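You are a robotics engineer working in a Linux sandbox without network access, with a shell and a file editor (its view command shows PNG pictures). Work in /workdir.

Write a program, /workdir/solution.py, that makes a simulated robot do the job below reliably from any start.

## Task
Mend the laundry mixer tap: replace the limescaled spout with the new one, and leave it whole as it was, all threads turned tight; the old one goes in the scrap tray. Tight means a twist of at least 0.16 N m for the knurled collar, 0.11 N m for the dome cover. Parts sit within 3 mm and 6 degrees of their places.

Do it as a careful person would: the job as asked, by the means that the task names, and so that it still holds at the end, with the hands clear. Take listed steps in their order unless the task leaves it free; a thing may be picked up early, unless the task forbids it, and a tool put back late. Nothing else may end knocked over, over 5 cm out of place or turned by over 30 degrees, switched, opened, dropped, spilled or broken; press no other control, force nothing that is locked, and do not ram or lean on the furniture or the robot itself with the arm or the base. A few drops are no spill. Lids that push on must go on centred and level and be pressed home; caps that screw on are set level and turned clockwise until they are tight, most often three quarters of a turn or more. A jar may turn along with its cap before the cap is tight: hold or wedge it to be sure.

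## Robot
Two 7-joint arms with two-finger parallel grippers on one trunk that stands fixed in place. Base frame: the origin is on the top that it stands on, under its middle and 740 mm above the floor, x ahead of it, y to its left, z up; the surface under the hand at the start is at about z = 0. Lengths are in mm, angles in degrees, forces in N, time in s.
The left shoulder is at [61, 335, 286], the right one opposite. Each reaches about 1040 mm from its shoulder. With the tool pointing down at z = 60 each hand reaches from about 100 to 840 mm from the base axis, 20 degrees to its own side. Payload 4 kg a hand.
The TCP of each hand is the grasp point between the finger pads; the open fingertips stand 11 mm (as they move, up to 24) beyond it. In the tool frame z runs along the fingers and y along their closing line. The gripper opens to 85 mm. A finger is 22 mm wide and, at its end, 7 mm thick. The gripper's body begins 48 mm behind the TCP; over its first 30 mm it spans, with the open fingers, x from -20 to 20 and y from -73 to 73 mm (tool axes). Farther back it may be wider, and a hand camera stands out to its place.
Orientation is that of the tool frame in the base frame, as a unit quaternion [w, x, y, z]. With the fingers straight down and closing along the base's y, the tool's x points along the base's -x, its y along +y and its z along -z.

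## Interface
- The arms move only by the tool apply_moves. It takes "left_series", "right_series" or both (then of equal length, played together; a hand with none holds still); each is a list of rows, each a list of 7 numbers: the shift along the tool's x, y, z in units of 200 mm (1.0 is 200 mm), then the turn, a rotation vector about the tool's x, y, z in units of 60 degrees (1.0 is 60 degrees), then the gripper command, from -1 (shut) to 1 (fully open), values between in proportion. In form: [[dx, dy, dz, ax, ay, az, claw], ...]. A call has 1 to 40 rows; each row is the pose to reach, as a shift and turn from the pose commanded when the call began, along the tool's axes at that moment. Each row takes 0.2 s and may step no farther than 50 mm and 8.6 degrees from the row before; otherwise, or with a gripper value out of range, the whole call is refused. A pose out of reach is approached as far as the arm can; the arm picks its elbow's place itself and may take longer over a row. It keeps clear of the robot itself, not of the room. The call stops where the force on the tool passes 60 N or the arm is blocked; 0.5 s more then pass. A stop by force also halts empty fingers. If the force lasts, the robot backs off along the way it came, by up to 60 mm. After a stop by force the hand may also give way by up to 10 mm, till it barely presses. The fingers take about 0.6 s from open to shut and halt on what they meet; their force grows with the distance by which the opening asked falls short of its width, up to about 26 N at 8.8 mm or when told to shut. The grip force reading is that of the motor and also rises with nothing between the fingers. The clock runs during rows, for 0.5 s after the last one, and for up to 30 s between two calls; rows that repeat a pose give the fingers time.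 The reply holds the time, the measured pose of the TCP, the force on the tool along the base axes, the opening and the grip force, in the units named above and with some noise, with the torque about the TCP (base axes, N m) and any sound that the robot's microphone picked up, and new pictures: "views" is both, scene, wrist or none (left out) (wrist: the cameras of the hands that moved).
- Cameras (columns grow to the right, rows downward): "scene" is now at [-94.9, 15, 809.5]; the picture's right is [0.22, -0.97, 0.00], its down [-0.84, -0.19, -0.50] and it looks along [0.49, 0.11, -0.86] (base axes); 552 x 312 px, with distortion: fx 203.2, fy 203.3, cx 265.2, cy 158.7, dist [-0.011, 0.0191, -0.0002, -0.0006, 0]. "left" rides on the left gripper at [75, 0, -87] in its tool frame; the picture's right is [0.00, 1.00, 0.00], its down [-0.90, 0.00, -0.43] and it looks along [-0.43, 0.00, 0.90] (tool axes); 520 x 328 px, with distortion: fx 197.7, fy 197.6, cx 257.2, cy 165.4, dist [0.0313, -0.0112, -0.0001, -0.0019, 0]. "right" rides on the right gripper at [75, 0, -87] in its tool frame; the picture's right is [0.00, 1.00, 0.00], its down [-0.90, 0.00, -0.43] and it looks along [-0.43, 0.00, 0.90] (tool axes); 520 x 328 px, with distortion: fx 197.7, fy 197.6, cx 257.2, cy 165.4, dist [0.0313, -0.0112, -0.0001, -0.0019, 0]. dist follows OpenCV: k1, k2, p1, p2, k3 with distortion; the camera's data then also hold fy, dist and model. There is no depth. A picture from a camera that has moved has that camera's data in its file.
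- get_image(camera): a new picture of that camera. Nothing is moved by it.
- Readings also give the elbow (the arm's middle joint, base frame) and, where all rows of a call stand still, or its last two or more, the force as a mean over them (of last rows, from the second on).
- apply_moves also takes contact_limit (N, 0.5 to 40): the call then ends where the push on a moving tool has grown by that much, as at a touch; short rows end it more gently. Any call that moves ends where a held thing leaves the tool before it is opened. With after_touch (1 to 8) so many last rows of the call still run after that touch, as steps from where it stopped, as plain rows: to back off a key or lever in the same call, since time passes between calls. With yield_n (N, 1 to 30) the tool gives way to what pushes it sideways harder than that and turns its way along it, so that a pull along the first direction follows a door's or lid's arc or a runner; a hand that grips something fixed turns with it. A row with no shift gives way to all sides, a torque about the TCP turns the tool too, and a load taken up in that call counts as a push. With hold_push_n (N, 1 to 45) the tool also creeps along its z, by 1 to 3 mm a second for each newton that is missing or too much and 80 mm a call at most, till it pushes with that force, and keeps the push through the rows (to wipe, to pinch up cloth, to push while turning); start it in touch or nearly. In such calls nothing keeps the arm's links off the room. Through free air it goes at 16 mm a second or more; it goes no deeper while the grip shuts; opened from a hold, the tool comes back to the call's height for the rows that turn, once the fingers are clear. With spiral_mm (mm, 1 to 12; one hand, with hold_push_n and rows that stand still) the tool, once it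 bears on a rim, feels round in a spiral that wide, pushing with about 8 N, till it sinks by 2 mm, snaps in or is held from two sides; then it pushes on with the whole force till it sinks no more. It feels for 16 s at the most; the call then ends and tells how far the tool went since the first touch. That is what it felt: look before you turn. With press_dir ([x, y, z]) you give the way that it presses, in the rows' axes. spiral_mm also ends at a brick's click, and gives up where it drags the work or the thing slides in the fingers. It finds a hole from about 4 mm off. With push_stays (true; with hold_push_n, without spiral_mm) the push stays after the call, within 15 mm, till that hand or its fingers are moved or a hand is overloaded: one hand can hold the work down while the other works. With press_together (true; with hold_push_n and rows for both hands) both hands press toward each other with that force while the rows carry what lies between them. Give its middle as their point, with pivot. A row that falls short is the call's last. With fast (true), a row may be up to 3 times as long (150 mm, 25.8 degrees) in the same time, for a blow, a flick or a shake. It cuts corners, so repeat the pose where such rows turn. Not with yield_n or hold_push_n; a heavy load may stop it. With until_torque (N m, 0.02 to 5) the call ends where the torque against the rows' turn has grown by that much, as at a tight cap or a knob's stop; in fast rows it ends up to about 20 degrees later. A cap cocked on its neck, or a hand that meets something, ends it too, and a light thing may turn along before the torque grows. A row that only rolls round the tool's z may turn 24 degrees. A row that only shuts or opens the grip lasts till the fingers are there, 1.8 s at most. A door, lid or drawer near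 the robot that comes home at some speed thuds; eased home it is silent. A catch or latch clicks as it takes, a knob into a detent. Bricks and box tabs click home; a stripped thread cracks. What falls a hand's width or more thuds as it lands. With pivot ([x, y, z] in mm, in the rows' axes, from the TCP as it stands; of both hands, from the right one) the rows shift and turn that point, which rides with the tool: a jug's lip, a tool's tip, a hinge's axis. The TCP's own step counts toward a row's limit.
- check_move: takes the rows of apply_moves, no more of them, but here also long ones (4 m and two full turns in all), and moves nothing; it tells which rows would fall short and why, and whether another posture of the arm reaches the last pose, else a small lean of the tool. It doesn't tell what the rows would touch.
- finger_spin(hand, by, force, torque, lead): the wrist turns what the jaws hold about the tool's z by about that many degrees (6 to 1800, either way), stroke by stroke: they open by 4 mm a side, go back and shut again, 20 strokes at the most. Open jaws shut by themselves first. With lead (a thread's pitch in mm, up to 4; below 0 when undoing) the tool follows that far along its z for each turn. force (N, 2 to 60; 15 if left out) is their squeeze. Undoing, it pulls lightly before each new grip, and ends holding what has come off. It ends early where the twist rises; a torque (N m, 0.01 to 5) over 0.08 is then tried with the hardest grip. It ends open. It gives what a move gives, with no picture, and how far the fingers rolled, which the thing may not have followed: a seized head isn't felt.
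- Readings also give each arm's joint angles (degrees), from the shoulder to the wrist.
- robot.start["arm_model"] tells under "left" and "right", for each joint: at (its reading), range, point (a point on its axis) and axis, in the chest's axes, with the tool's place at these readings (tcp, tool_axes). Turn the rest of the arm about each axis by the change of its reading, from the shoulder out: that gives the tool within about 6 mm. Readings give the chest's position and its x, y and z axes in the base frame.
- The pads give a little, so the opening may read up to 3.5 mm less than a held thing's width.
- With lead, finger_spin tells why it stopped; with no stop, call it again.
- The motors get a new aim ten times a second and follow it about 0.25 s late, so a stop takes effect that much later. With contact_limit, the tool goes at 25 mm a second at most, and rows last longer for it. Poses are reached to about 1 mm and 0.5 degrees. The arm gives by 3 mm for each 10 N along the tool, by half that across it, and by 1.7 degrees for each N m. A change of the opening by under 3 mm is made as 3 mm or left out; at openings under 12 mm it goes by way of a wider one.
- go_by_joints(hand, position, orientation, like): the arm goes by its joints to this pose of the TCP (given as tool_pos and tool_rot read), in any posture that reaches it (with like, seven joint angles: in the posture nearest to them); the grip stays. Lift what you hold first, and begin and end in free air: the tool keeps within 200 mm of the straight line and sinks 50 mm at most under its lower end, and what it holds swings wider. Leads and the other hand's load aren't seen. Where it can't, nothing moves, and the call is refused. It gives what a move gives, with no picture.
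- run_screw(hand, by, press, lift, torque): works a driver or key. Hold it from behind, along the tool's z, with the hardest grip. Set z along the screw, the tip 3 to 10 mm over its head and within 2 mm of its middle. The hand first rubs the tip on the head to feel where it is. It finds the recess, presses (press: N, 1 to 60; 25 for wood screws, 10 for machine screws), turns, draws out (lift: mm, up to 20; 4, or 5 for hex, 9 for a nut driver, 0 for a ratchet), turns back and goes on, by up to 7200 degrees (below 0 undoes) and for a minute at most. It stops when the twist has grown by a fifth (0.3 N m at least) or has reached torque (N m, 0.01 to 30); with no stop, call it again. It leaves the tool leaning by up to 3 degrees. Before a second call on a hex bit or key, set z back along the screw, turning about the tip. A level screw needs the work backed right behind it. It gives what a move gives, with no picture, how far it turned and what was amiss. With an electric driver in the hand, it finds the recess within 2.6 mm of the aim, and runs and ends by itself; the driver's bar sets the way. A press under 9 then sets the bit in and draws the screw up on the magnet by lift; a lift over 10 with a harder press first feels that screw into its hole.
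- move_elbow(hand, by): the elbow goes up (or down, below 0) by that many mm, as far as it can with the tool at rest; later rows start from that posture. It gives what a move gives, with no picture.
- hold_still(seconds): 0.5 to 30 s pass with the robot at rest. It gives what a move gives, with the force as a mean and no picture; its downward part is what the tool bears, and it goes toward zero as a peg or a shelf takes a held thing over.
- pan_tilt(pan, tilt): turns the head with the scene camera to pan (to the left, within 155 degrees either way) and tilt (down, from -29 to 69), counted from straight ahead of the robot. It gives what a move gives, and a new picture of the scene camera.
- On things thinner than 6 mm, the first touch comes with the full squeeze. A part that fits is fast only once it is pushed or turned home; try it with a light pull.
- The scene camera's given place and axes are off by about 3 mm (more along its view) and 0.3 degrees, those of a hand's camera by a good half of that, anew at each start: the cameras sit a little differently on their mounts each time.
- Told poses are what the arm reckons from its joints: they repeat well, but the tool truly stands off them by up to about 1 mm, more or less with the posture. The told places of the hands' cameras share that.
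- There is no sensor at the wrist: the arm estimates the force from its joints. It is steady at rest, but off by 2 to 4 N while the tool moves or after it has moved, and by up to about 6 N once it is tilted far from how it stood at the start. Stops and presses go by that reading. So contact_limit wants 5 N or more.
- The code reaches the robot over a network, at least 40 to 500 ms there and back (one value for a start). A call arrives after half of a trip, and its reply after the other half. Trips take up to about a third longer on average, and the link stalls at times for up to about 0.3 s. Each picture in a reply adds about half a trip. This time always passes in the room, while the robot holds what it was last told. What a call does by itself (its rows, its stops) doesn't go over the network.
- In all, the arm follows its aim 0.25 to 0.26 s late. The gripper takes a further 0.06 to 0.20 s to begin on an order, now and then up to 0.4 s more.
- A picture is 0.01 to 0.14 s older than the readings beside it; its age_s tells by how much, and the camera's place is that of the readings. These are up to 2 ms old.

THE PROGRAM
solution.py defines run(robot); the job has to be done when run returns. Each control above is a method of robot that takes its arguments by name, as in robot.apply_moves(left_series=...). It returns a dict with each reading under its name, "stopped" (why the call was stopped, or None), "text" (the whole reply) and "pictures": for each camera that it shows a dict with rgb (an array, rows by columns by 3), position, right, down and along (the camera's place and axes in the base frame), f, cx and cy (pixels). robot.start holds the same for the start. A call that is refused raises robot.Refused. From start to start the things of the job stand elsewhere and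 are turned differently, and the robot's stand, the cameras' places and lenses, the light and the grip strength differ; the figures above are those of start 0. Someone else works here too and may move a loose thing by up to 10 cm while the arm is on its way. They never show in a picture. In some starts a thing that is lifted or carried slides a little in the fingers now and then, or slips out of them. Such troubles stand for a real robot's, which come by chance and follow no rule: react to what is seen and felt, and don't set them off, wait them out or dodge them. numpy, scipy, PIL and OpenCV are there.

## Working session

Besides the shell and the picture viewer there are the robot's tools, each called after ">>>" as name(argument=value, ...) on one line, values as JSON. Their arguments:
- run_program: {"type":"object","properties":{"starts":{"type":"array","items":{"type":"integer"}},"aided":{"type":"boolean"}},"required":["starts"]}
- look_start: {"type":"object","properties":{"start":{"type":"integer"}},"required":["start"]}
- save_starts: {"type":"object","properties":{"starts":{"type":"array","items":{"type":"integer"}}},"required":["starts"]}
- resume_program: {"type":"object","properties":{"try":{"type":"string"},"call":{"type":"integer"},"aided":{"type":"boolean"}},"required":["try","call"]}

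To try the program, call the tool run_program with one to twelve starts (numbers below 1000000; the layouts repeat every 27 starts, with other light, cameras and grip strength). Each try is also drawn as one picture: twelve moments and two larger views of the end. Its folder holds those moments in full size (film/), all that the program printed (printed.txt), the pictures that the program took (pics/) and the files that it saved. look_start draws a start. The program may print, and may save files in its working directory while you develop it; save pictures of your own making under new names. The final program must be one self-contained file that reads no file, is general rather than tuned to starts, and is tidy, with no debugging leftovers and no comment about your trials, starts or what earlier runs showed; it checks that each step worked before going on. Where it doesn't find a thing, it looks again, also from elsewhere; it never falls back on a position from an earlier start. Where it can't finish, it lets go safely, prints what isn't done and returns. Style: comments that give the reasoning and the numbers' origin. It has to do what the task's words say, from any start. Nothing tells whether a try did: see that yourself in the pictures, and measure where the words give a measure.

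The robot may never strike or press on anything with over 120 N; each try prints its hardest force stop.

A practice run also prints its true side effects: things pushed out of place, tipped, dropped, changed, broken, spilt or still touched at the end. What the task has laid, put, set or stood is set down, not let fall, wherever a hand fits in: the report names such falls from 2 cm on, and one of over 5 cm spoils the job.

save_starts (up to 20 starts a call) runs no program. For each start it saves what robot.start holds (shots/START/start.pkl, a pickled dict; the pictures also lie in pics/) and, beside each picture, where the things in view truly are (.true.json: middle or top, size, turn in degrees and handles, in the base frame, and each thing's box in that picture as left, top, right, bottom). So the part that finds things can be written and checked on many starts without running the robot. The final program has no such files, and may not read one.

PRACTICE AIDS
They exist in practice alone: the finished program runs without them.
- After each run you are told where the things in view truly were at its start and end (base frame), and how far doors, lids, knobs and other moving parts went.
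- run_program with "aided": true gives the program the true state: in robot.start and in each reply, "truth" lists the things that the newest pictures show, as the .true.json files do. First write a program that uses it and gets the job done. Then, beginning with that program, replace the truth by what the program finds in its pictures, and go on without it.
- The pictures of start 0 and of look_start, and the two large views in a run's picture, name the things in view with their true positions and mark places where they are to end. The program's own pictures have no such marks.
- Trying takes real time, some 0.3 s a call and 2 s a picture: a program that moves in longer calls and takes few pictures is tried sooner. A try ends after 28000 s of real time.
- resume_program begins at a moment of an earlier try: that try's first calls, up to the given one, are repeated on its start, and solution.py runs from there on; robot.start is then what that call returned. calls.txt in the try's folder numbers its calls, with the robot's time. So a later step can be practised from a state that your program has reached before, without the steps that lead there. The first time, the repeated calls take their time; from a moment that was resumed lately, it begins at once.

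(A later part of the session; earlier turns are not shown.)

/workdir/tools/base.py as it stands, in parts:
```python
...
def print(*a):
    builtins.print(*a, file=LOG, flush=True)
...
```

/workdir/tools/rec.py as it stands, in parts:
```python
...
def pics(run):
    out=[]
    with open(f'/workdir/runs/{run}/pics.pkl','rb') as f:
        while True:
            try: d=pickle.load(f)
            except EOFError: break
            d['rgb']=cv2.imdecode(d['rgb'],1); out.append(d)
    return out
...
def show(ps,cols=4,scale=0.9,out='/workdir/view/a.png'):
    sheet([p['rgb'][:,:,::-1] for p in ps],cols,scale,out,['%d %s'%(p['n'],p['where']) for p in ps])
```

```bash
cd /workdir && cat src/b_things.py src/c_arm.py
```

```text
def plate_outline(eye):
    corners = [(74.7 * x, 104.7 * y, PLATE_TOP) for x, y in ((1, 1), (-1, 1), (-1, -1), (1, -1))]
    return np.concatenate([line(corners[k - 1], corners[k], 30) for k in range(4)])


def screwed_plate_outline(eye):
    screws = [rim(3.7, PLATE_TOP + 0.5, count=12) + [[x, y, 0], [0, 0, 0]] for x in (-55, 55) for y in (-75, 75)]
    return np.concatenate([plate_outline(eye), *screws])


def stem_outline(eye):
    corners = [(4.5 * x, 4.5 * y, STEM_TOP) for x, y in ((1, 1), (-1, 1), (-1, -1), (1, -1))]
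    return np.concatenate([line(corners[k - 1], corners[k], 8)[1:-1] for k in range(4)])


def sleeve_outline(eye):
    return np.concatenate([rim(23.8, 52), rim(20.2, 52)])


def tube_outline(eye):
    return rod((35, 0, 31.4), (140, 0, 63.5), 8.7, eye, 30)


def spout_outline(eye):
    return np.concatenate([sleeve_outline(eye), tube_outline(eye)])


def handle_outline(eye):
    dots = [rim(2.7, 27, count=8) + [[6.3, y, 0], [0, 0, 0]] for y in (-5.1, 5.1)]
    sides = [line((25, y, 24), (97, y, 38), 18) for y in (-8.3, 8.3)]
    return np.concatenate([rim(22, 23)[3:-2], *dots, *sides, line((98, -7, 38.5), (98, 7, 38.5), 6)])


def dome_outline(eye):
    return np.concatenate([rim(23, 11), rim(12, 18)])


def collar_outline(eye):
    return np.concatenate([rim(23.7, 12, eye, 0), rim(19.5, 12, eye, 0, inner=True)])


def ring_outline(eye):
    return np.concatenate([rim(25, 8, eye, 0), rim(20.5, 8, eye, 0, inner=True)])


@dataclass(eq=False)
class Part:
    name: str
    width: float
    height: float
    seat: float
    margin: float
    turns: int
    outline: object
    looks: tuple

    @property
    def grip_z(self):
        return self.margin + tip_length(self.width)


HANDLE = Part("handle", 45.0, 28.0, 171.0, 4.0, 0, handle_outline, ((0.0, -0.26), (0.1, -0.37), (0.3, -0.41)))
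DOME = Part("dome cover", 48.0, 18.0, 151.0, 2.0, 2, dome_outline, ((0.0, -0.13), (0.0, -0.36), (-0.7, -0.16)))
COLLAR = Part("collar", 47.0, 12.0, 139.0, 1.5, 3, collar_outline, ((-0.1, 0.44), (-0.4, 0.05), (-0.2, 0.0)))
RING = Part("glide ring", 50.0, 8.0, 130.5, 1.2, 0, ring_outline, ((-0.6, -0.3), (-0.3, 0.0), (-0.1, 0.0)))
PARTS = (HANDLE, DOME, COLLAR, RING)


def warmth(view):
    return view.colour[..., 1] + view.colour[..., 2]


def redness(view):
    return np.clip((view.colour[..., 1] - 0.55 - 0.5 * view.colour[..., 2]) / 0.2, 0, 1)


def wood_level(view):
    warm = warmth(view)[(view.clear > 0) & (redness(view) == 0) & (view.rgb[..., 0] > 60)]
    return np.percentile(warm, 90)


def woodness(view):
    share = 1 - (wood_level(view) - warmth(view)) / 0.65
    glare = np.clip((view.rgb[..., 0] - 235) / 15, 0, 1)
    return np.maximum(np.clip((share - 0.35) / 0.3, 0, 1), glare) * (1 - redness(view))


def shown(views, image_of, pose, points):
    values = []
    for view in views:
        pixels = view.project(pose.place(points))
        values.append(view.read(image_of(view), pixels)[view.sees(pixels)])
    values = np.concatenate(values)
    return float(values.mean()) if len(values) else 0.0


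def stands_out(views, pose, inside, around):
    return ((1 - shown(views, woodness, pose, inside) - shown(views, redness, pose, inside))
            * shown(views, woodness, pose, around))


def find_plate(views):
    border = plate_outline(None)[:, 0]
    found = search(views, plate_outline, (400, 0), 450, 0, np.arange(0, 180, 4), cell=5.0, count=12)
    score, pose = best((score * stands_out(views, pose, border * [0.8, 0.85, 1], border * [1.25, 1.15, 1]), pose)
                       for score, pose in found)
    LOG('PLATE', round(score, 2), pose)
    return pose if score > 0.25 else None


def find_tray(views, centre, radius):
    chart, headings = Chart(centre, radius + 160, 4.0), np.arange(0, 180, 3)
    evidence = chart.blend(views, lambda view: redness(view) - woodness(view), 18)
    scores = np.array([chart.sums(evidence, 270, 160, heading) / (270 * 160) for heading in headings])
    score, pose = next(chart.peaks(scores, headings, TRAY_FLOOR, 1, 0))
    LOG('TRAY', round(score, 2), pose)
    return pose if score > 0.5 else None


def find_spout(views, centre, radius):
    tube = line((40, 0, 43), (130, 0, 70), 10)[:, 0]
    board = np.concatenate([line((30, y, 0), (130, y, 0), 10)[:, 0] for y in (-30, 30)])
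    found = search(views, spout_outline, centre, radius, SLEEVE_ON_STAND, np.arange(0, 360, 4), cell=2.5, count=6)
    score, pose = best((score * (0.4 + 0.6 * stands_out(views, pose, tube, board)), pose) for score, pose in found)
    LOG('SPOUT', round(score, 2), pose)
    return pose if score > 0.35 else None


def likeness(view, part, pose):
    def colour(radius, z):
        return np.median(view.read(view.colour, view.project(pose.place(rim(radius, z)[:, 0]))), axis=0)[[0, 2]]

    table = colour(36, 0)
    found = [colour(radius, part.height * 0.8) - table for radius in (22, 15, 6)]
    return np.exp(-0.5 * (((np.array(found) - part.looks) / [0.8, 0.22]) ** 2).sum())


def find_part(view, part, centre, radius):
    headings = np.arange(0, 360, 4) if part is HANDLE else (0,)
    found = search([view], part.outline, centre, radius, 0, headings, cell=1.5, count=8)
    score, pose = best((score * likeness(view, part, pose), pose) for score, pose in found)
    LOG('FIND', part.name, round(score, 2), pose)
    return pose if score > 0.27 else None


class Arm:
    def __init__(self, robot, side):
        self.robot, self.side = robot, side
        self.sign = 1 if side == "left" else -1
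        self.shoulder = np.array([61.0, 335.0 * self.sign, 286.0])
        self.read(robot.start)
        self.holding = False
        self.mount, self.axis = np.zeros(6), None
        self.claw = min(1.0, self.opening / 42.5 - 1)
        self.heading = self.bearing(self.pos) - self.sign * self.joints[6]
        self.adopt()

    def read(self, reply):
        def get(key):
            return np.array(reply[f"{self.side}_{key}"], float)

        w, x, y, z = get("tool_rot")
        self.R = Rotation.from_quat([x, y, z, w]).as_matrix()
        self.pos, self.force, self.moment = get("tool_pos"), get("ft_force"), get("moment")
        self.joints, self.opening, self.text = get("joint angles"), float(get("opening")), reply["text"]

    def adopt(self):
        self.aim = self.pos.copy()
        heading, self.lean = heading_and_lean(self.R)
        self.heading += wrap(heading - self.heading)

    @property
    def pose(self):
        return Pose(self.pos, self.R)

    def bearing(self, p):
        return heading_of(p - self.shoulder)

    def unwound(self, pose):
        heading, lean = heading_and_lean(pose.R)
        bearing = self.bearing(pose.p)
        return pose.p, bearing + wrap(heading - bearing), lean

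    def strain(self, pose):
        span = np.linalg.norm(pose.p - 310 * pose.R[:, 2] - self.shoulder)
        roll = abs(self.unwound(pose)[1] - self.bearing(pose.p))
        return abs(span - 480) / 240 + roll / 180 if 256 < span < 715 and roll < 168 else np.inf

    def reaches(self, route):
        if not all(np.isfinite(self.strain(pose)) for pose in route):
            return False
        stations = [(self.aim, self.heading, self.lean)]
        for pose in route:
            last, goal = stations[-1], self.unwound(pose)
            n = int(abs(goal[1] - last[1]) // 60) + 1
            stations += [self._between(last, goal, k / n) for k in range(1, n + 1)]
        try:
            reply = self.robot.check_move(**self._rows(stations[1:]))
        except self.robot.Refused:
            return False
        return "fall short" not in reply["text"]

    @staticmethod
    def _between(a, b, share):
        return tuple(u + share * (v - u) for u, v in zip(a, b))

    def _rows(self, stations):
        back = tool_axes(self.heading, self.lean).T
        rows = [[*(back @ (p - self.aim) / 200), *(rotvec_of(back @ tool_axes(heading, lean)) / 60), self.claw]
                for p, heading, lean in stations]
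        return {self.side + "_series": rows}

    def _play(self, stations, **options):
        reply = self.robot.apply_moves(**self._rows(stations), **options)
        self.read(reply)
        start, (self.aim, self.heading, self.lean) = self.aim, stations[-1]
        stop = reply["stopped"] or ("out of reach" if "out of reach" in self.text else None)
        way = self.aim - start
        if stop and "on the row's line" in self.text and way @ way > 0.01:
            self.aim = start + way * ((self.pos - start) @ way) / (way @ way)
        elif stop:
            self.adopt()
        if self.holding and (self.opening < self.holding - 5 or "left the tool" in self.text):
            self.holding = False
            raise Dropped("it slipped out of the fingers")
        return stop

    def move(self, p=None, heading=None, lean=None, step=35.0, turn=8.0, **options):
        start = (self.aim, self.heading, self.lean)
        goal = tuple(old if new is None else new for old, new in zip(start, (p, heading, lean)))
        angle = abs(goal[1] - self.heading) + np.linalg.norm(goal[2] - self.lean)
        n = max(1, int(np.ceil(max(np.linalg.norm(goal[0] - self.aim) / step, angle / turn))))
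        speeds = np.r_[0.3, 0.7, np.ones(n - 1), 0.7, 0.3] if step > 15 and n > 1 else np.ones(n)
        stations = [self._between(start, goal, share) for share in np.cumsum(speeds) / speeds.sum()]
        per_call = int(min(40, 170 * n / max(angle, 1.0)))
        for k in range(0, len(stations), per_call):
            stop = self._play(stations[k:k + per_call], **options)
            if stop:
                return stop
        return None

    def go(self, pose):
        stop = self.move(*self.unwound(pose))
        if stop:
            raise Trouble(f"the {self.side} arm did not arrive: {stop}")
        self.aim = self.aim + 0.15 * (self.pos - self.aim)

    def rise(self, z):
        if self.aim[2] < z - 1 and self.move(at(self.aim, z)):
            raise Trouble(f"the {self.side} arm could not rise")

    def lift_elbow(self):
        if abs(self.joints[2]) > 45:
            self.read(self.robot.move_elbow(hand=self.side, by=250))

    def travel(self, pose, z=CLEAR_Z):
        self.rise(z)
        self.lift_elbow()
        self.go(pose.raised_to(max(z, pose.p[2])))
        self.lift_elbow()
        if pose.p[2] < z - 1:
            self.go(pose)

    def line_up(self, pose):
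        p, heading, lean = self.unwound(pose)
        heading = self.heading + wrap(heading - self.heading)
        self.move(p + 8 * UP, heading, lean, step=12)
        for above in (4.0, 0.0):
            self.move(p + above * UP - at(self.pos - self.aim, 0), step=12)

    def lower(self, z, step=2.0):
        for _ in range(12):
            before = self.pos[2]
            if not self.move(at(self.aim, z), step=step, contact_limit=7) or before - self.pos[2] < 1:
                break
            step = min(step, 2.0)
        self.aim[2] = self.pos[2]
        return self.pos[2]

    def wriggle(self):
        self._play([(self.aim, self.heading, self.lean)] * 2, hold_push_n=10, spiral_mm=3,
                   press_dir=list(self.R.T @ -UP))
        self.adopt()

    def look(self):
        return View(self.robot.get_image(camera=self.side)["pictures"][self.side], self.opening, self.mount)

    def jaws(self, opening):
        self.holding = False
        self.claw = float(np.clip(opening / 42.5 - 1, -1, 1))
        self._play([(self.aim, self.heading, self.lean)])

    def grasp(self, width):
        self.jaws(0)
        self.holding = width if abs(self.opening - width) < 3.5 else False
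        return bool(self.holding)
```

```bash
cd /workdir && cat src/d_job.py
```

```text
@dataclass
class Block:
    pose: Pose
    back: float
    front: float
    half_width: float
    top: float

    def distance(self, points):
        local = (points - self.pose.p) @ self.pose.R
        dx = np.maximum(np.maximum(self.back - local[..., 0], local[..., 0] - self.front), 0)
        return np.hypot(dx, np.maximum(abs(local[..., 1]) - self.half_width, 0))


class Clutter:
    top = 270.0

    def __init__(self, views, centre, known):
        self.chart = Chart(centre, 600, 5.0)
        covered = self.chart.blend(views, woodness, 0) < 0.45
        covered &= np.min([block.distance(self.chart.points) for block in known], axis=0) > 30
        covered = cv2.morphologyEx(covered.astype(np.uint8), cv2.MORPH_OPEN, np.ones((4, 4)))
        self.room = cv2.distanceTransform(1 - covered, cv2.DIST_L2, 5) * self.chart.cell

    def distance(self, points):
        cells = (points - self.chart.points[0, 0])[..., 1::-1] / self.chart.cell
        return View.read(self.room, cells.reshape(-1, 2)).reshape(points.shape[:-1])


def room_for_hand(blocks, points, heading, opening=70):
    discs = [(0, 0, 45, 60), (75, 0, 30, 60)]
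    for side in (-1, 1):
        discs += [(0, side * (opening / 2 + 4), 12, -25), (0, side * (opening / 2 + 15), 14, 10),
                  (0, side * 53, 22, 35)]
    room = np.full(points.shape[:-1], 100.0)
    for x, y, radius, underside in discs:
        centres = points + tool_axes(heading) @ [x, y, 0]
        for block in blocks:
            below = points[..., 2] + underside < block.top + 5
            room = np.where(below, np.minimum(room, block.distance(centres) - radius), room)
    return room


def footprint(part, pose):
    if part is HANDLE:
        return Block(pose, -23, 98, 23, pose.p[2] + 40)
    return Block(pose, -25, 25, 25, pose.p[2] + part.height)


def tube_grip(roll):
    R = tool_axes(180) @ turned(roll * TUBE_AXIS)
    return Pose(TUBE_GRIP - 9 * R[:, 2], R)


ROLLS = (0, 6, -6, 12, -12, 18, -18, 24, -24)


class Job:
    def __init__(self, robot):
        self.robot = robot
        self.arms = [Arm(robot, "left"), Arm(robot, "right")]
        self.arm = None
        self.tap = self.tray = self.stand = self.clutter = None
        self.spots, self.laid = {}, {}

    # ---- finding the way about

    def park(self, arm):
        place = np.array([300.0, 440.0 * arm.sign, 420.0])
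        arm.travel(hand(place, arm.bearing(place)), z=max(arm.aim[2], 330))

    def use(self, arm):
        if self.arm not in (None, arm):
            self.park(self.arm)
        self.arm = arm
        if arm.axis is not None:
            self.tap = Pose(arm.axis, self.tap.R)
        elif self.laid:
            self.sight_stem()
        return arm

    def circle(self, centre, z, turns):
        arm, views = self.arm, []
        arm.rise(z)
        for turn in turns:
            arm.go(camera_over(centre, z, arm.bearing(centre) + turn))
            views.append(arm.look())
        return views

    def fit_plate(self, views, plate):
        _, plate = search(views, screwed_plate_outline, plate.p, 25, 0, plate.heading + np.arange(-6, 7), cell=1.5)[0]
        plate, support, mount = fit(views, screwed_plate_outline, plate, [2, 2, 0, 0, 0, 1], [1.5, 1.5, 2.5, .2, .2, .2])
        LOG('FITPLATE', round(support, 2), plate, np.round(mount, 2))
        if support < 0.45:
            return None
        self.arm.mount += mount
        return plate

    def sight_stem(self):
        for z in (260, 240):
            views = self.circle(self.tap.p, z, (-120, 0, 120))
            self.fit_plate(views, self.tap)
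            _, tap = search(views, stem_outline, self.tap.p, 6, 0, [self.tap.heading], cell=0.75)[0]
            tap, support, mount = fit(views, stem_outline, tap, [1, 1, 0, 0, 0, 0], [1, 1, 0, 0, 0, 0])
            LOG('STEM', self.arm.side, round(support, 2), tap, np.round(mount, 2))
            if support > 0.55:
                self.tap, self.arm.axis = tap, tap.p
                self.arm.mount += mount
                return
        raise Trouble("cannot see the tap's stem")

    def overviews(self):
        yield View(self.robot.get_image(camera="scene")["pictures"]["scene"])
        for pan, tilt in ((0, 60), (35, 55), (-35, 55), (0, 40)):
            yield View(self.robot.pan_tilt(pan=pan, tilt=tilt)["pictures"]["scene"])

    def survey(self):
        for arm in self.arms:
            self.park(arm)
        for overview in self.overviews():
            plate = find_plate([overview])
            if plate is None:
                continue
            self.use(min(self.arms, key=lambda arm: np.linalg.norm(arm.shoulder - plate.p)))
            views = self.circle(plate.p, 350, (-135, -45, 45, 135))
            plate = self.fit_plate(views, plate)
            if plate is not None:
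                break
            self.park(self.arm)
        else:
            raise Trouble("cannot find the tap")
        _, lever = search(views, handle_outline, plate.p, 2, HANDLE.seat, (plate.heading, plate.heading + 180))[0]
        self.tap = Pose(plate.p, lever.R)
        LOG('TAP', round(_, 2), self.tap)
        self.tray = find_tray(views + [overview], self.tap.p, 450) or self.hunt("scrap tray", find_tray, self.tap.p)
        glimpse = find_spout(views, self.tap.p, 400) or find_spout([overview], self.tap.p, 400) or self.tap
        self.stand = self.hunt("new spout", find_spout, at(glimpse.place([50, 0, 0]), 0))
        self.clutter = Clutter(views + [overview], self.tap.p, self.blocks())

    def hunt(self, name, find, near):
        steps = np.arange(-450, 451, 150.0)
        places = sorted((near + [x, y, 0] for x in steps for y in steps), key=lambda p: np.linalg.norm(p - near))
        for place in places:
            poses = {arm: hand(at(place, 300) - 20 * along(arm.bearing(place)), arm.bearing(place)) for arm in self.arms}
            arm = min(self.arms, key=lambda arm: arm.strain(poses[arm]) - 2 * (arm is self.arm))
            if np.isfinite(arm.strain(poses[arm])) and place[0] > 150:
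                self.use(arm).travel(poses[arm], z=300)
                found = find([arm.look()], place, 160)
                if found is not None:
                    return found
        raise Trouble(f"cannot find the {name}")

    def blocks(self, without=None):
        blocks = [Block(self.tap, -75, 75, 105, PLATE_TOP), Block(self.tap, -25, 182, 25, 210),
                  Block(self.tray, -135, 135, 80, 28), Block(self.stand, -45, 182, 40, 25),
                  Block(self.stand, -25, 182, 20, 100)]
        blocks += [footprint(part, pose) for part, pose in self.laid.items() if part is not without]
        return blocks + [self.clutter] * bool(self.clutter)

    def choose_spots(self, arm):
        steps = np.arange(-450, 451, 10.0)
        points = self.tap.place(np.stack(np.meshgrid(steps, steps, [0.0]), -1).reshape(-1, 3))
        reach = np.linalg.norm((points - arm.shoulder)[:, :2], axis=1)
        within = (reach > 280) & (reach < 670) & (points[:, 0] > 100)
        points, reach = points[within], reach[within]
        bearings = np.array([arm.bearing(p) for p in points])
        effort = (np.linalg.norm(points - self.tap.p, axis=1) + 3 * np.maximum(abs(reach - 470) - 120, 0)
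                  + 3 * np.maximum(260 - np.linalg.norm(points, axis=1), 0)
                  + 6 * np.maximum(300 - np.linalg.norm(points - at(arm.shoulder * [1, -1, 1], 0), axis=1), 0))
        blocks, spots = self.blocks(), {}
        total = 300 * arm.strain(hand(at(self.tap.p, 200), self.tap.heading + 180))
        for part in PARTS:
            room = np.min([room_for_hand(blocks, points + part.grip_z * UP, h) for h in range(0, 360, 45)], axis=0)
            options = []
            for heading in range(0, 360, 30) if part is HANDLE else (0,):
                cost, free = effort, room
                if part is HANDLE:
                    turn = abs(wrap(heading + 180 - bearings))
                    cost = np.where(turn < 100, cost + 0.3 * turn, np.inf)
                    free = np.min([room] + [b.distance(points + 85 * along(heading)) - 30 for b in blocks], axis=0)
                cost = np.where(free > 3, cost + 8 * np.maximum(25 - free, 0), np.inf)
                options.append((-cost.min(), Pose.level(points[cost.argmin()], heading)))
            gain, spots[part] = best(options)
            blocks.append(footprint(part, spots[part]))
            total -= gain
        return total, spots

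    # ---- the small parts

    def over_tap(self, z, heading):
        return hand(at(self.tap.p, z), heading)

    def reach_down(self, pose, lead=20.0):
        self.arm.line_up(pose.shifted(lead * UP))
        return self.arm.lower(pose.p[2], step=4) < pose.p[2] + 1.5

    def slide_on(self, home):
        for _ in range(3):
            gap = self.arm.lower(home - 8, step=3) - home
            LOG('SEAT', round(gap, 1), np.round(self.arm.force, 1))
            if gap < SLIDE:
                return True
            self.arm.wriggle()
        return self.arm.pos[2] - home < SLIDE

    def unscrew(self, part):
        arm = self.arm
        start, z = arm.heading, arm.aim[2]
        for stroke in range(1, 3 * part.turns + 7):
            if arm.move(at(arm.aim, z + stroke * PITCH / 3), start + 120, turn=12, step=10):
                raise Trouble(f"the {part.name} would not turn")
            if stroke >= 3 * part.turns - 1:
                low = arm.pos[2]
                arm.move(arm.aim + 2.5 * UP)
                if arm.pos[2] - low > 1.5:
                    return
                arm.move(arm.aim - 2.5 * UP)
            arm.jaws(part.width + 14)
            arm.move(heading=start, turn=12, step=10)
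            arm.lift_elbow()
            if not arm.grasp(part.width):
                raise Trouble(f"lost hold of the {part.name}")
        raise Trouble(f"the {part.name} did not come free")

    def take_off(self, part):
        arm = self.arm
        heading = self.tap.heading + 180 if part is HANDLE else arm.bearing(self.tap.p) - 60 * bool(part.turns)
        grip = self.over_tap(part.seat + part.grip_z, heading)
        arm.travel(grip.raised_to(CLEAR_Z))
        arm.jaws(part.width + 18)
        if not (self.reach_down(grip) and arm.grasp(part.width)):
            raise Trouble(f"could not take hold of the {part.name}")
        if part.turns:
            self.unscrew(part)
        if part is HANDLE:
            arm.move(arm.aim + 12 * UP, step=1)
        if arm.move(at(arm.aim, STEM_TOP + part.grip_z + 20), step=4, contact_limit=14):
            raise Trouble(f"the {part.name} stuck on the tap")

    def lay_down(self, part):
        arm, spot = self.arm, self.spots[part]
        heading = spot.heading + 180 if part is HANDLE else arm.bearing(spot.p)
        arm.travel(hand(at(spot.p, part.grip_z + 25), heading), z=STEM_TOP + part.grip_z + 20)
        gap = arm.lower(part.grip_z - 8) - part.grip_z
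        LOG('LAID', part.name, round(gap, 1))
        arm.jaws(part.width + 18)
        self.laid[part] = spot
        arm.rise(100)

    def grip_heading(self, part, pose):
        arm, blocks, p = self.arm, self.blocks(without=part), pose.p + part.grip_z * UP
        headings = [pose.heading + 180] if part is HANDLE else arm.bearing(p) + np.arange(-120, 121, 15)

        def merit(heading):
            poses = hand(p, heading), camera_over(p, p[2] + 90, heading)
            return min(min(room_for_hand(blocks, q.p, heading), 20) - arm.strain(q) for q in poses)

        return max(headings, key=merit)

    def pick_up(self, part):
        def find(views, centre, radius):
            return find_part(views[0], part, centre, radius)

        for _ in range(5):
            pose = self.laid[part] = self.hunt(part.name, find, self.laid[part].p)
            arm, heading = self.arm, self.grip_heading(part, pose)
            arm.jaws(part.width + 22)
            arm.travel(camera_over(pose.p, part.grip_z + 90, heading))
            view = arm.look()
            seen = find_part(view, part, pose.p, 12)
            if seen is None:
                continue
            pose, support, _ = fit([view], part.outline, seen, [2, 2, 0, 0, 0, 3 * (part is HANDLE)])
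            LOG('NADIR', part.name, round(support, 2), pose)
            grip = hand(pose.p + part.grip_z * UP, pose.heading + 180 if part is HANDLE else heading)
            arm.go(grip.shifted(90 * UP))
            arm.go(grip.shifted(45 * UP))
            seen = find_part(arm.look(), part, pose.p, 12)
            if seen is None or np.linalg.norm(seen.p - pose.p) > 6:
                continue
            if self.reach_down(grip) and arm.grasp(part.width):
                arm.rise(100)
                return
            arm.jaws(part.width + 22)
        raise Trouble(f"could not pick up the {part.name}")

    def put_on(self, part):
        arm = self.arm
        heading = self.tap.heading + 180 if part is HANDLE else arm.bearing(self.tap.p) + 60 * bool(part.turns)
        high = STEM_TOP + part.grip_z + 20
        arm.travel(self.over_tap(high, heading), z=high)
        arm.line_up(self.over_tap(high - 11, heading))
        DEV(self, part.name)
        if not self.slide_on(part.seat + part.grip_z + part.turns * PITCH):
            raise Trouble(f"the {part.name} would not go on")
        arm.jaws(part.width + 14)
        del self.laid[part]

    def tighten(self, part):
        arm = self.arm
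        start = arm.bearing(self.tap.p) + 60
        for stroke in range(3 * part.turns + 7):
            z = part.seat + part.grip_z + max(0.0, (part.turns - stroke / 3) * PITCH)
            arm.move(at(self.tap.p, z), arm.heading + wrap(start - arm.heading), turn=12, step=10)
            arm.lift_elbow()
            if not arm.grasp(part.width):
                raise Trouble(f"lost hold of the {part.name}")
            end, twists = arm.heading - 120, [0.0]
            if arm.move(at(self.tap.p, z - PITCH / 3), end, turn=12, step=10, until_torque=0.3):
                while twists[-1] < 0.55 and len(twists) < 12 and arm.heading > end - 20:
                    arm.move(heading=arm.heading - 4)
                    twists.append(arm.moment[2])
                LOG('TIGHT', part.name, stroke, np.round(twists, 2), round(arm.heading - end))
            arm.jaws(part.width + 14)
            if twists[-1] >= 0.55 or len(twists) > 8 and np.median(twists) > 0.35:
                return
        raise Trouble(f"the {part.name} did not get tight")

    def press_home(self):
        arm = self.arm
        arm.rise(CLEAR_Z)
        arm.jaws(0)
        arm.line_up(self.over_tap(235, arm.heading))
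        arm.lower(210)
        touch = arm.pos[2]
        for _ in range(14):
            arm.move(arm.aim - 1.5 * UP)
            if "snap" in arm.text or arm.force[2] > 40:
                break
        LOG('SNAP', arm.force, touch, arm.pos, "snap" in arm.text)
        arm.rise(300)
        arm.jaws(85)

    # ---- the spouts

    def plan_spout(self, source, goals):
        options = []
        for arm in self.arms:
            for roll in ROLLS:
                for goal in goals:
                    ends = source @ tube_grip(roll), goal @ tube_grip(roll)
                    route = [ends[0].raised_to(260), ends[0], ends[0].raised_to(260), ends[1].raised_to(260), ends[1]]
                    cost = max(arm.strain(pose) for pose in route) + abs(roll) / 12 - 0.3 * (arm is self.arm)
                    options.append((cost, arm, roll, goal, route))
        for cost, arm, roll, goal, route in sorted(options, key=lambda option: option[0]):
            if np.isfinite(cost):
                if self.arm not in (None, arm):
                    self.park(self.arm)
                    self.arm = None
                if arm.reaches(route):
                    LOG('PLAN', arm.side, roll, round(cost, 2), goal)
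                    return self.use(arm), tube_grip(roll), goal
        raise Trouble("neither arm reaches")

    def on_tap(self, turn=0.0):
        return Pose.level(at(self.tap.p, SLEEVE_ON_TAP), self.tap.heading + turn)

    def in_tray(self):
        rest = Pose(np.array([-78.0, 0.0, 9.0]), turned([0, RESTING_PITCH, 0]))
        return [self.tray @ Pose.level([0, 0, 0], end) @ rest for end in (0, 180)]

    def take_tube(self, pose):
        self.arm.jaws(50)
        return self.reach_down(pose, 35) and self.arm.grasp(TUBE_WIDTH)

    def scrap_old_spout(self):
        arm, grip, goal = self.plan_spout(self.on_tap(), self.in_tray())
        arm.travel((self.on_tap() @ grip).raised_to(CLEAR_Z))
        if not self.take_tube(self.on_tap() @ grip):
            raise Trouble("could not take hold of the old spout")
        if arm.move(at(arm.aim, 245), step=5, contact_limit=14):
            raise Trouble("the old spout stuck on the tap")
        arm.travel((goal @ grip).raised_to(260), z=260)
        self.tray = find_tray([arm.look(), next(self.overviews())], self.tray.p, 130) or self.tray
        pose = min(self.in_tray(), key=lambda g: abs(wrap(g.heading - goal.heading))) @ grip
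        arm.travel(pose.shifted(35 * UP), z=260)
        gap = arm.lower(pose.p[2] - 15) - pose.p[2]
        LOG('TRAYZ', round(gap, 1))
        arm.jaws(45)
        arm.rise(CLEAR_Z)

    def held_spout(self, grip):
        view, expected = self.arm.look(), self.arm.pose @ grip.inverse()
        _, pose = best(search([view], sleeve_outline, expected.p, 6, expected.p[2] + dz, cell=0.5)[0]
                       for dz in range(-12, 7, 2))
        pose, support, _ = fit([view], sleeve_outline, Pose(pose.p, expected.R), [1, 1, 2, 0, 0, 0])
        LOG('SLEEVE', round(_ is None or support, 2), np.round((expected.inverse() @ pose).p, 1))
        return pose.inverse() @ self.arm.pose if support > 0.45 else grip

    def fit_new_spout(self):
        arm, grip, _ = self.plan_spout(self.stand, [self.on_tap()])
        for z in (260, 150):
            arm.travel((self.stand @ grip).raised_to(z), z=260 if z == 260 else 0)
            view = arm.look()
            found = find_spout([view], self.stand.p, 110)
            self.stand, support, _ = fit([view], spout_outline, found, [3, 3, 0, 0, 0, 3])
            LOG('NEW', round(support, 2), self.stand)
        if not self.take_tube(self.stand @ grip):
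            raise Trouble("could not take hold of the new spout")
        arm.move(arm.aim + 50 * UP, step=5)
        self.held_spout(grip)
        seat = self.on_tap(1.5)
        arm.travel((seat @ grip).raised_to(260), z=260)
        grip = self.held_spout(grip)
        arm.line_up(seat.raised_to(STEM_TOP - 10) @ grip)
        DEV(self, 'new spout')
        if not self.slide_on((seat @ grip).p[2]):
            raise Trouble("the new spout would not go on")
        arm.jaws(45)
        arm.rise(CLEAR_Z)

    def spout_turn(self):
        self.arm.travel(camera_over(self.tap.p, CLEAR_Z, self.tap.heading + 180))
        pose, support, _ = fit([self.arm.look()], tube_outline, self.on_tap(), [0, 0, 0, 0, 0, 5], reaches=(8, 5, 3, 2, 1.5))
        LOG('TURN', round(support, 2), round(wrap(pose.heading - self.tap.heading), 1))
        DEV(self, 'new spout')

    def do(self):
        self.survey()
        (cost, self.spots), worker = min(((self.choose_spots(arm), arm) for arm in self.arms), key=lambda o: o[0][0])
        LOG('SPOTS', worker.side, round(cost), {k.name: v for k, v in self.spots.items()})
        for part in PARTS:
            self.use(worker)
            self.take_off(part)
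            self.lay_down(part)
        self.scrap_old_spout()
        self.fit_new_spout()
        for part in PARTS[::-1]:
            self.use(worker)
            if part is HANDLE:
                self.spout_turn()
            self.pick_up(part)
            self.put_on(part)
            if part.turns:
                self.tighten(part)
        self.press_home()
        self.arm.look()
        self.park(self.arm)
```

```bash
cd /workdir && cat src/z_rec.py src/x_dev.py; cat tools/sm tools/ev tools/data.py tools/rec.py
```

```text
import pickle as _pk, sys as _sys, time as _time, os as _os
_LOG = open('log.txt', 'w')
def LOG(*a):
    print(*a, file=_LOG, flush=True)
class Rec:
    def __init__(s, robot):
        s._r = robot; s.start = robot.start; s.Refused = robot.Refused; s.n = 0; s.last = robot.start; s.t0 = _time.process_time()
        _os.makedirs('rec', exist_ok=True)
        _pk.dump(dict(robot.start), open('start.pkl', 'wb'))
        s.f = open('pics.pkl', 'wb')
    def __getattr__(s, name):
        f = getattr(s._r, name)
        def call(**kw):
            rep = f(**kw); s.n += 1
            fr = _sys._getframe(1); st = []
            while fr and len(st) < 6 and fr.f_code.co_name not in ('run', '<module>'):
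                if fr.f_code.co_name not in ('_play', '<lambda>', '<listcomp>'): st.append(fr.f_code.co_name)
                fr = fr.f_back
            where = '<'.join(st[:4])
            if 'left_tool_pos' in rep: s.last = rep
            for cam, pic in (rep.get('pictures') or {}).items():
                d = dict(pic); ok, enc = cv2.imencode('.png', np.ascontiguousarray(d['rgb'])); d['rgb'] = enc
                d.update(n=s.n, cam=cam, where=where, truth=rep.get('truth'), state={k: v for k, v in s.last.items() if k not in ('pictures', 'truth', 'text', 'arm_model')})
                _pk.dump(d, s.f); s.f.flush()
            if name == 'get_image':
                LOG('#%d pic %s %s' % (s.n, kw['camera'], where)); return rep
            if name == 'check_move':
                LOG('#%d check %s' % (s.n, rep['text'][:300])); return rep
            side = kw.get('hand') or ('left' if 'left_series' in kw else 'right')
            w, x, y, z = rep[side + '_tool_rot']; R = Rotation.from_quat([x, y, z, w]).as_matrix()
            extra = [l[:200] for l in rep['text'].split('\n') if not l.startswith(('left_', 'right_', 'chest', 'head ', 't:', 'left joints', 'right joints'))]
            f1 = lambda v: ' '.join('%.1f' % x for x in v)
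            LOG('#%d t%.0f %s %s p %s h %.1f tl %s F %s Mz %.2f w %.1f g %.0f J %s' % (s.n, rep['t'], side[0], where, f1(rep[side + '_tool_pos']), heading_of(R[:, 0]), f1(np.degrees(R[:2, 2])), f1(rep[side + '_ft_force']), rep[side + '_moment'][2], rep[side + '_opening'], rep[side + '_gripper_force'], ' '.join('%.0f' % j for j in rep[side + '_joint angles'])), *extra)
            return rep
        return call
NAMES = {'handle': 'tap handle', 'dome cover': 'dome cover', 'collar': 'knurled collar', 'glide ring': 'glide ring'}
def true_pose(rep, name):
    for t in rep.get('truth') or []:
        if t['name'] == name:
            c = np.array(t.get('centre', t.get('top')), float); d = t['yaw'] - 90
            off = {'tap handle': (38, 0, 19.5), 'new spout': (78, 0, 39), 'limescaled spout': (78, 0, 39), 'dome cover': (0, 0, 9), 'knurled collar': (0, 0, 6), 'glide ring': (0, 0, 4)}.get(name, (0, 0, 4))
            R = turned(d * UP)
            if 'spout' in name or 'handle' in name: R = R @ turned([0, t['tilt'], 0])
            P = Pose(c - R @ off, R); P.info = t
            return P
Pose.__repr__ = lambda s: '(%.1f %.1f %.1f h%.1f)' % (*s.p, s.heading)
def DEV(job, name):
    rep = job.robot.get_image(camera=job.arm.side)
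    P = true_pose(rep, NAMES.get(name, name))
    if P is not None:
        tap = true_pose(job.robot.start, 'dome cover'); h = true_pose(job.robot.start, 'tap handle').heading
        LOG('TRUE', name, np.round(P.p - at(tap.p, 0), 1), 'turn', round(wrap(P.heading - h), 1), 'tilt', P.info['tilt'])
def run(robot):
    robot = Rec(robot)
    for n in ('dome cover', 'tap handle', 'new spout', 'mixer scrap'): LOG('TRUE', n, true_pose(robot.start, n))
    job = Job(robot)
    try: job.do()
    except Trouble as e:
        LOG('TROUBLE', repr(e)); print('TROUBLE', repr(e))
        robot.hold_still(seconds=2)
        for c in ('scene', 'left', 'right'): rep = robot.get_image(camera=c); LOG([(t['name'], t.get('centre'), t['yaw'], t.get('tilt')) for t in rep.get('truth') or []])
#!/usr/bin/env python
# summary of a batch
import sys,glob,re
for r in sorted(glob.glob('/workdir/runs/%s_*'%sys.argv[1]),key=lambda r:int(r.split('start')[1])):
    L=[l.rstrip() for l in open(r+'/log.txt')]; E=[l for l in L if not l.startswith('#')]
    g=lambda k,i:[l.split()[i] for l in E if l.startswith(k+' ')]
    num=lambda k:[float(re.findall(r'-?\d+\.\d+',l)[0]) for l in E if l.startswith(k+' ') and re.findall(r'-?\d+\.\d+',l)]
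    mn=lambda k:'%s %.2f'%(k.lower(),min(num(k))) if num(k) else ''
    print(r.split('/')[-1],' '.join(mn(k) for k in ('PLATE','FITPLATE','TAP','STEM','TRAY','SPOUT','NEW','SLEEVE','FIND','NADIR')),'nfind',len(num('FIND')))
    print('    laid',num('LAID'),'tray',num('TRAYZ'),'seat',num('SEAT'),'turn',g('TURN',2),'snap',g('SNAP',-1),'|',' | '.join(l[6:] for l in E if l.startswith('TIGHT')))
    for l in E:
        if l.startswith(('TROUBLE','DROP','RETRY')): print('    ',l[:200])
    for l in L:
        if 'thud' in l or 'crack' in l or 'blocked' in l or '60 N' in l: print('    ',re.sub(r' tl .* J( -?\d+){7}','',l)[:220])
#!/bin/bash
# events of a run
grep -v '^#' /workdir/runs/$1/log.txt | cut -c1-${2:-170}
import sys,glob,os,pickle,numpy as np,cv2
sys.path.insert(0,'/workdir/tools')
from rec import *
NAMES = {'handle': 'tap handle', 'dome cover': 'dome cover', 'collar': 'knurled collar', 'glide ring': 'glide ring'}
def runs(pat='0[12][90]_'): return sorted((os.path.basename(r) for r in glob.glob('/workdir/runs/%s*'%pat) if os.path.exists(r+'/pics.pkl') and os.path.basename(r)[:3]!='010'),key=lambda r:(r[:3],int(r.split('start')[1])))
def load(*mods):
    g={}
    src=''.join(open('/workdir/src/'+m).read() for m in mods)
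    t=open('/workdir/src/x_truth.py').read()
    src+='\n'+t[:t.index('class Eyes')]
    import types; m=types.ModuleType('sol'); sys.modules['sol']=m
    m.LOGS=[]; m.LOG=lambda *a: m.LOGS.append(a)
    exec(compile(src,'sol','exec'),m.__dict__); open('/tmp/sol_src.py','w').write(src)
    return m
def toolpose(S,p):
    c=p['cam']; w,x,y,z=p['state'][c+'_tool_rot']
    return S.Pose(np.array(p['state'][c+'_tool_pos'],float),S.Rotation.from_quat([x,y,z,w]).as_matrix())
import pickle, cv2, numpy as np, glob
def pics(run):
    out=[]
    with open(f'/workdir/runs/{run}/pics.pkl','rb') as f:
        while True:
            try: d=pickle.load(f)
            except EOFError: break
            d['rgb']=cv2.imdecode(d['rgb'],1); out.append(d)
    return out
def sheet(ims,cols=4,scale=1,out='/workdir/view/a.png',labels=None):
    ims=[cv2.resize(np.ascontiguousarray(i),None,fx=scale,fy=scale,interpolation=cv2.INTER_CUBIC) if scale!=1 else np.ascontiguousarray(i) for i in ims]
    h=max(i.shape[0] for i in ims); w=max(i.shape[1] for i in ims)
    ims=[cv2.copyMakeBorder(i,0,h-i.shape[0],0,w-i.shape[1],cv2.BORDER_CONSTANT) for i in ims]
    if labels:
        for i,l in zip(ims,labels): cv2.putText(i,str(l),(3,14),0,0.5,(0,0,0),3); cv2.putText(i,str(l),(3,14),0,0.5,(0,255,255),1)
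    while len(ims)%cols: ims.append(np.zeros_like(ims[0]))
    cv2.imwrite(out,np.vstack([np.hstack(ims[r:r+cols]) for r in range(0,len(ims),cols)]))
def show(ps,cols=4,scale=0.9,out='/workdir/view/a.png'):
    sheet([p['rgb'][:,:,::-1] for p in ps],cols,scale,out,['%d %s'%(p['n'],p['where']) for p in ps])
```

```bash
cd /workdir && ls runs | tail -30; ls runs/024_start107; tools/sm 024; cat /tmp/crop.py
```

```text
020_start14
020_start15
020_start2
020_start21
020_start24
020_start26
020_start28
020_start33
020_start38
020_start5
020_start8
020_start9
021_start21
022_start21
023_start10
023_start15
023_start21
023_start8
024_start10
024_start100
024_start101
024_start102
024_start103
024_start104
024_start105
024_start106
024_start107
024_start108
024_start109
024_start15
calls.txt
film
film.png
log.txt
pics
pics.pkl
printed.txt
rec
solution.py
start.pkl
024_start10 plate 0.67 fitplate 0.81 tap 0.78 stem 0.96 tray 0.64 spout 0.60     nfind 0
    laid [1.0, -0.8, -0.6, 0.8] tray [-5.2] seat [] turn [] snap [] | 
     TROUBLE Trouble('neither arm reaches')
024_start15 plate 0.56 fitplate 0.84 tap 0.74 stem 0.97 tray 0.68 spout 0.71 new 0.73 sleeve 0.80 find 0.57 nadir 0.55 nfind 12
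    laid [0.4, -0.8, -0.6, -0.4] tray [-5.3] seat [-1.4, 0.4, -0.1, 0.9, 1.1] turn ['1.6'] snap ['True'] | collar 8 [0.   0.73] -3 | dome cover 5 [0.   0.58] -1
024_start100 plate 0.62 fitplate 0.83 tap 0.72 stem 0.96 tray 0.59 spout 0.61 new 0.84 sleeve 0.82 find 0.55 nadir 0.52 nfind 12
    laid [1.2, -0.6, 0.0, -0.6] tray [-4.4] seat [-0.7, 0.7, -0.5, 0.6, 0.9] turn ['0.7'] snap ['True'] | collar 4 [0.   0.18 0.19 0.14 0.14 0.16] -20 | collar 8 [0.   0.39 0.46 0.27 0.1  0.04 0.67] -3 | dome cover 5 [0.   0.71] 0
024_start101 plate 0.63 fitplate 0.87 tap 0.69 stem 0.98 tray 0.97 spout 0.58     nfind 0
    laid [0.9, -0.3, -0.2] tray [] seat [] turn [] snap [] | 
     TROUBLE Dropped('it slipped out of the fingers')
024_start102 plate 0.62 fitplate 0.83 tap 0.67 stem 0.96 tray 0.65 spout 0.74 new 0.63 sleeve 0.79 find 0.53 nadir 0.67 nfind 12
    laid [1.3, -1.1, -0.3, 0.3] tray [-5.5] seat [-1.1, 0.9, 0.3, 0.2, 0.8] turn ['-0.7'] snap ['True'] | collar 6 [0.   0.08 0.08 0.   0.09 0.1  0.1  0.04 0.08 0.08 0.16] -23 | collar 8 [0.   0.71] 24 | dome cover 1 [ 0.    0.07  0.09  0.04  0.18  0.25  0.03  0.07  0.29  0.23  0.08 -0.02] 59 | dome cover 5 [ 0.   -0.07  0.22 -0.1   0.14  0.06 -0.09 -0.03 -0.03 -0.04  0.1   0.18] 19 | dome cover 6 [ 0.    0.06  0.16  0.16  0.21  0.19  0.34  0.18 -0.06  0.24  0.53  0.68] 22
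024_start103 plate 0.59 fitplate 0.84 tap 0.69 stem 0.96 tray 0.65 spout 0.60 new 0.79 sleeve 0.84 find 0.56 nadir 0.52 nfind 12
    laid [1.0, -0.7, -0.2, -0.0] tray [-5.2] seat [-1.2, 0.8, -0.2, 0.6, 0.9] turn ['-1.8'] snap ['True'] | collar 6 [ 0.    0.01 -0.03  0.08  0.19  0.1   0.16  0.13  0.07  0.07  0.07 -0.04] 51 | collar 9 [0.   0.3  0.37 0.44 0.67] 54 | dome cover 6 [0.   0.83] 116
024_start104 plate 0.61 fitplate 0.81 tap 0.75 stem 0.95 tray 0.68 spout 0.69 new 0.77 sleeve 0.86 find 0.03 nadir 0.66 nfind 20
    laid [0.8, -0.7, 0.0, -0.6] tray [-5.4] seat [0.0, 0.6, 0.1, 0.5, 0.9] turn ['-0.0'] snap ['True'] | collar 8 [0.   0.32 0.7 ] -3 | dome cover 5 [0.   0.68] -2
024_start105 plate 0.61 fitplate 0.85 tap 0.69 stem 0.97 tray 0.99 spout 0.53     nfind 0
    laid [0.9] tray [] seat [] turn [] snap [] | 
     TROUBLE Dropped('it slipped out of the fingers')
024_start106 plate 0.61 fitplate 0.85 tap 0.74 stem 0.97 tray 0.69 spout 0.58 new 0.78 sleeve 0.85 find 0.50 nadir 0.56 nfind 12
    laid [1.2, -0.5, -0.6, -0.2] tray [-4.9] seat [-1.3, 0.5, -0.1, 3.6, 0.8] turn ['-0.9'] snap ['True'] | collar 8 [0.   0.22 0.25 0.58] -4 | dome cover 5 [0.   0.77] -3
024_start107 plate 0.59 fitplate 0.72 tap 0.67 stem 0.94 tray 0.58 spout 0.55 new 0.76 sleeve 0.83 find 0.21 nadir 0.82 nfind 16
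    laid [1.1, -0.4, -0.5, -0.0] tray [-4.4] seat [-0.3, 0.9, 6.1] turn [] snap [] | collar 2 [ 0.    0.07 -0.02  0.01 -0.08 -0.12 -0.07 -0.16 -0.03  0.02  0.09  0.1 ] 24 | collar 6 [ 0.    0.13 -0.06  0.   -0.03 -0.04 -0.08 -0.14 -0.1  -0.04] -24 | collar 8 [0.   0.24 0.72] -5
     TROUBLE Trouble('could not pick up the dome cover')
024_start108 plate 0.60 fitplate 0.86 tap 0.69 stem 0.98 tray 0.98 spout 0.54     nfind 0
    laid [0.7, -0.4] tray [] seat [] turn [] snap [] | 
     TROUBLE Dropped('it slipped out of the fingers')
024_start109 plate 0.67 fitplate 0.78 tap 0.66 stem 0.93 tray 0.67 spout 0.55 new 0.61 sleeve 0.75 find 0.51 nadir 0.53 nfind 12
    laid [3.2, -0.2, 4.0, -0.1] tray [-5.3] seat [15.0, 0.7, 0.6, 1.7, 0.5, 1.1] turn ['-0.4'] snap ['True'] | collar 0 [0.   0.01 0.09 0.17 0.27 0.13 0.11 0.11 0.11 0.27 0.09 0.28] 67 | collar 9 [0.   0.73] 54 | dome cover 6 [0.   0.85] 114
import sys; sys.path.insert(0,'/workdir/tools')
from data import *
S=load('a_head.py','b_view.py','b_things.py')
def crop(p,P,r=60,outline=None,scale=5,mount=np.zeros(6),z=10):
    v=S.View(p,mount=mount); c=v.project(P.place([[0,0,z]]))[0]
    M=np.array([[scale,0,-(c[0]-r)*scale],[0,scale,-(c[1]-r)*scale]])
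    im=cv2.warpAffine(p['rgb'][:,:,::-1],M,(2*r*scale,2*r*scale),flags=cv2.INTER_CUBIC)
    if outline:
        pts=outline(P.inverse().place(v.position))[:,0]
        for u in v.project(P.place(pts)): cv2.circle(im,tuple(int(round(a*16)) for a in M@[u[0],u[1],1]),20,(0,255,0),-1,shift=4)
    return im
if __name__=='__main__':
    ims=[]
    for r in ('020_start5','020_start8','020_start14'):
        ps=pics(r)
        for name in ('tap handle','dome cover'):
            n=0
            for p in ps:
                if p['cam']=='scene': continue
                P=S.true_pose(p,name)
                if P is None or P.p[2]>5: continue
                v=S.View(p); u=v.project(P.p[None])[0]
                d=np.linalg.norm(v.position-P.p); lat=np.linalg.norm((v.position-P.p)[:2])
                if d<190 and lat>90 and 50<u[0]<470 and 40<u[1]<190 and n<2: ims.append(crop(p,P,50,scale=4)); n+=1
    sheet(ims,4)
```

View /workdir/start0/pics/000_scene.png

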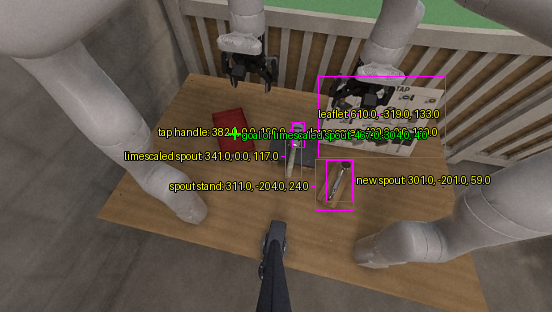

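```bash
cd /workdir && grep -n 'FIND\|NADIR' runs/024_start107/log.txt; cat > /tmp/v1.py <<'E'
import sys; sys.path.insert(0,'/workdir/tools')
from data import *
ps=[p for p in pics('024_start107') if 'pick_up' in p['where']]
print([(p['n'],p['where']) for p in ps])
show(ps[6:10],2,1.6)
E
python /tmp/v1.py
```

```text
229:FIND glide ring 0.62 (528.4 58.4 0.0 h0.0)
234:FIND glide ring 0.88 (529.9 58.4 0.0 h0.0)
235:NADIR glide ring 0.82 (529.5 57.9 0.0 h0.0)
239:FIND glide ring 0.86 (529.5 57.9 0.0 h0.0)
260:FIND collar 0.61 (419.0 -483.2 0.0 h0.0)
265:FIND collar 0.45 (419.0 -483.2 0.0 h0.0)
266:NADIR collar 0.82 (418.3 -482.5 0.0 h0.0)
270:FIND collar 0.41 (416.8 -482.5 0.0 h0.0)
352:FIND dome cover 0.37 (477.3 -293.2 0.0 h0.0)
357:FIND dome cover 0.24 (478.8 -291.7 0.0 h0.0)
361:FIND dome cover 0.38 (477.3 -291.7 0.0 h0.0)
366:FIND dome cover 0.22 (478.8 -291.7 0.0 h0.0)
370:FIND dome cover 0.39 (477.3 -291.7 0.0 h0.0)
375:FIND dome cover 0.23 (478.8 -291.7 0.0 h0.0)
379:FIND dome cover 0.36 (477.3 -293.2 0.0 h0.0)
384:FIND dome cover 0.24 (478.8 -291.7 0.0 h0.0)
388:FIND dome cover 0.38 (477.3 -293.2 0.0 h0.0)
393:FIND dome cover 0.21 (478.8 -291.7 0.0 h0.0)
[(199, 'look<hunt<pick_up<do'), (203, 'look<pick_up<do'), (206, 'look<pick_up<do'), (224, 'look<hunt<pick_up<do'), (228, 'look<pick_up<do'), (231, 'look<pick_up<do'), (307, 'look<hunt<pick_up<do'), (311, 'look<pick_up<do'), (314, 'look<hunt<pick_up<do'), (318, 'look<pick_up<do'), (321, 'look<hunt<pick_up<do'), (325, 'look<pick_up<do'), (328, 'look<hunt<pick_up<do'), (332, 'look<pick_up<do'), (335, 'look<hunt<pick_up<do'), (339, 'look<pick_up<do')]
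```

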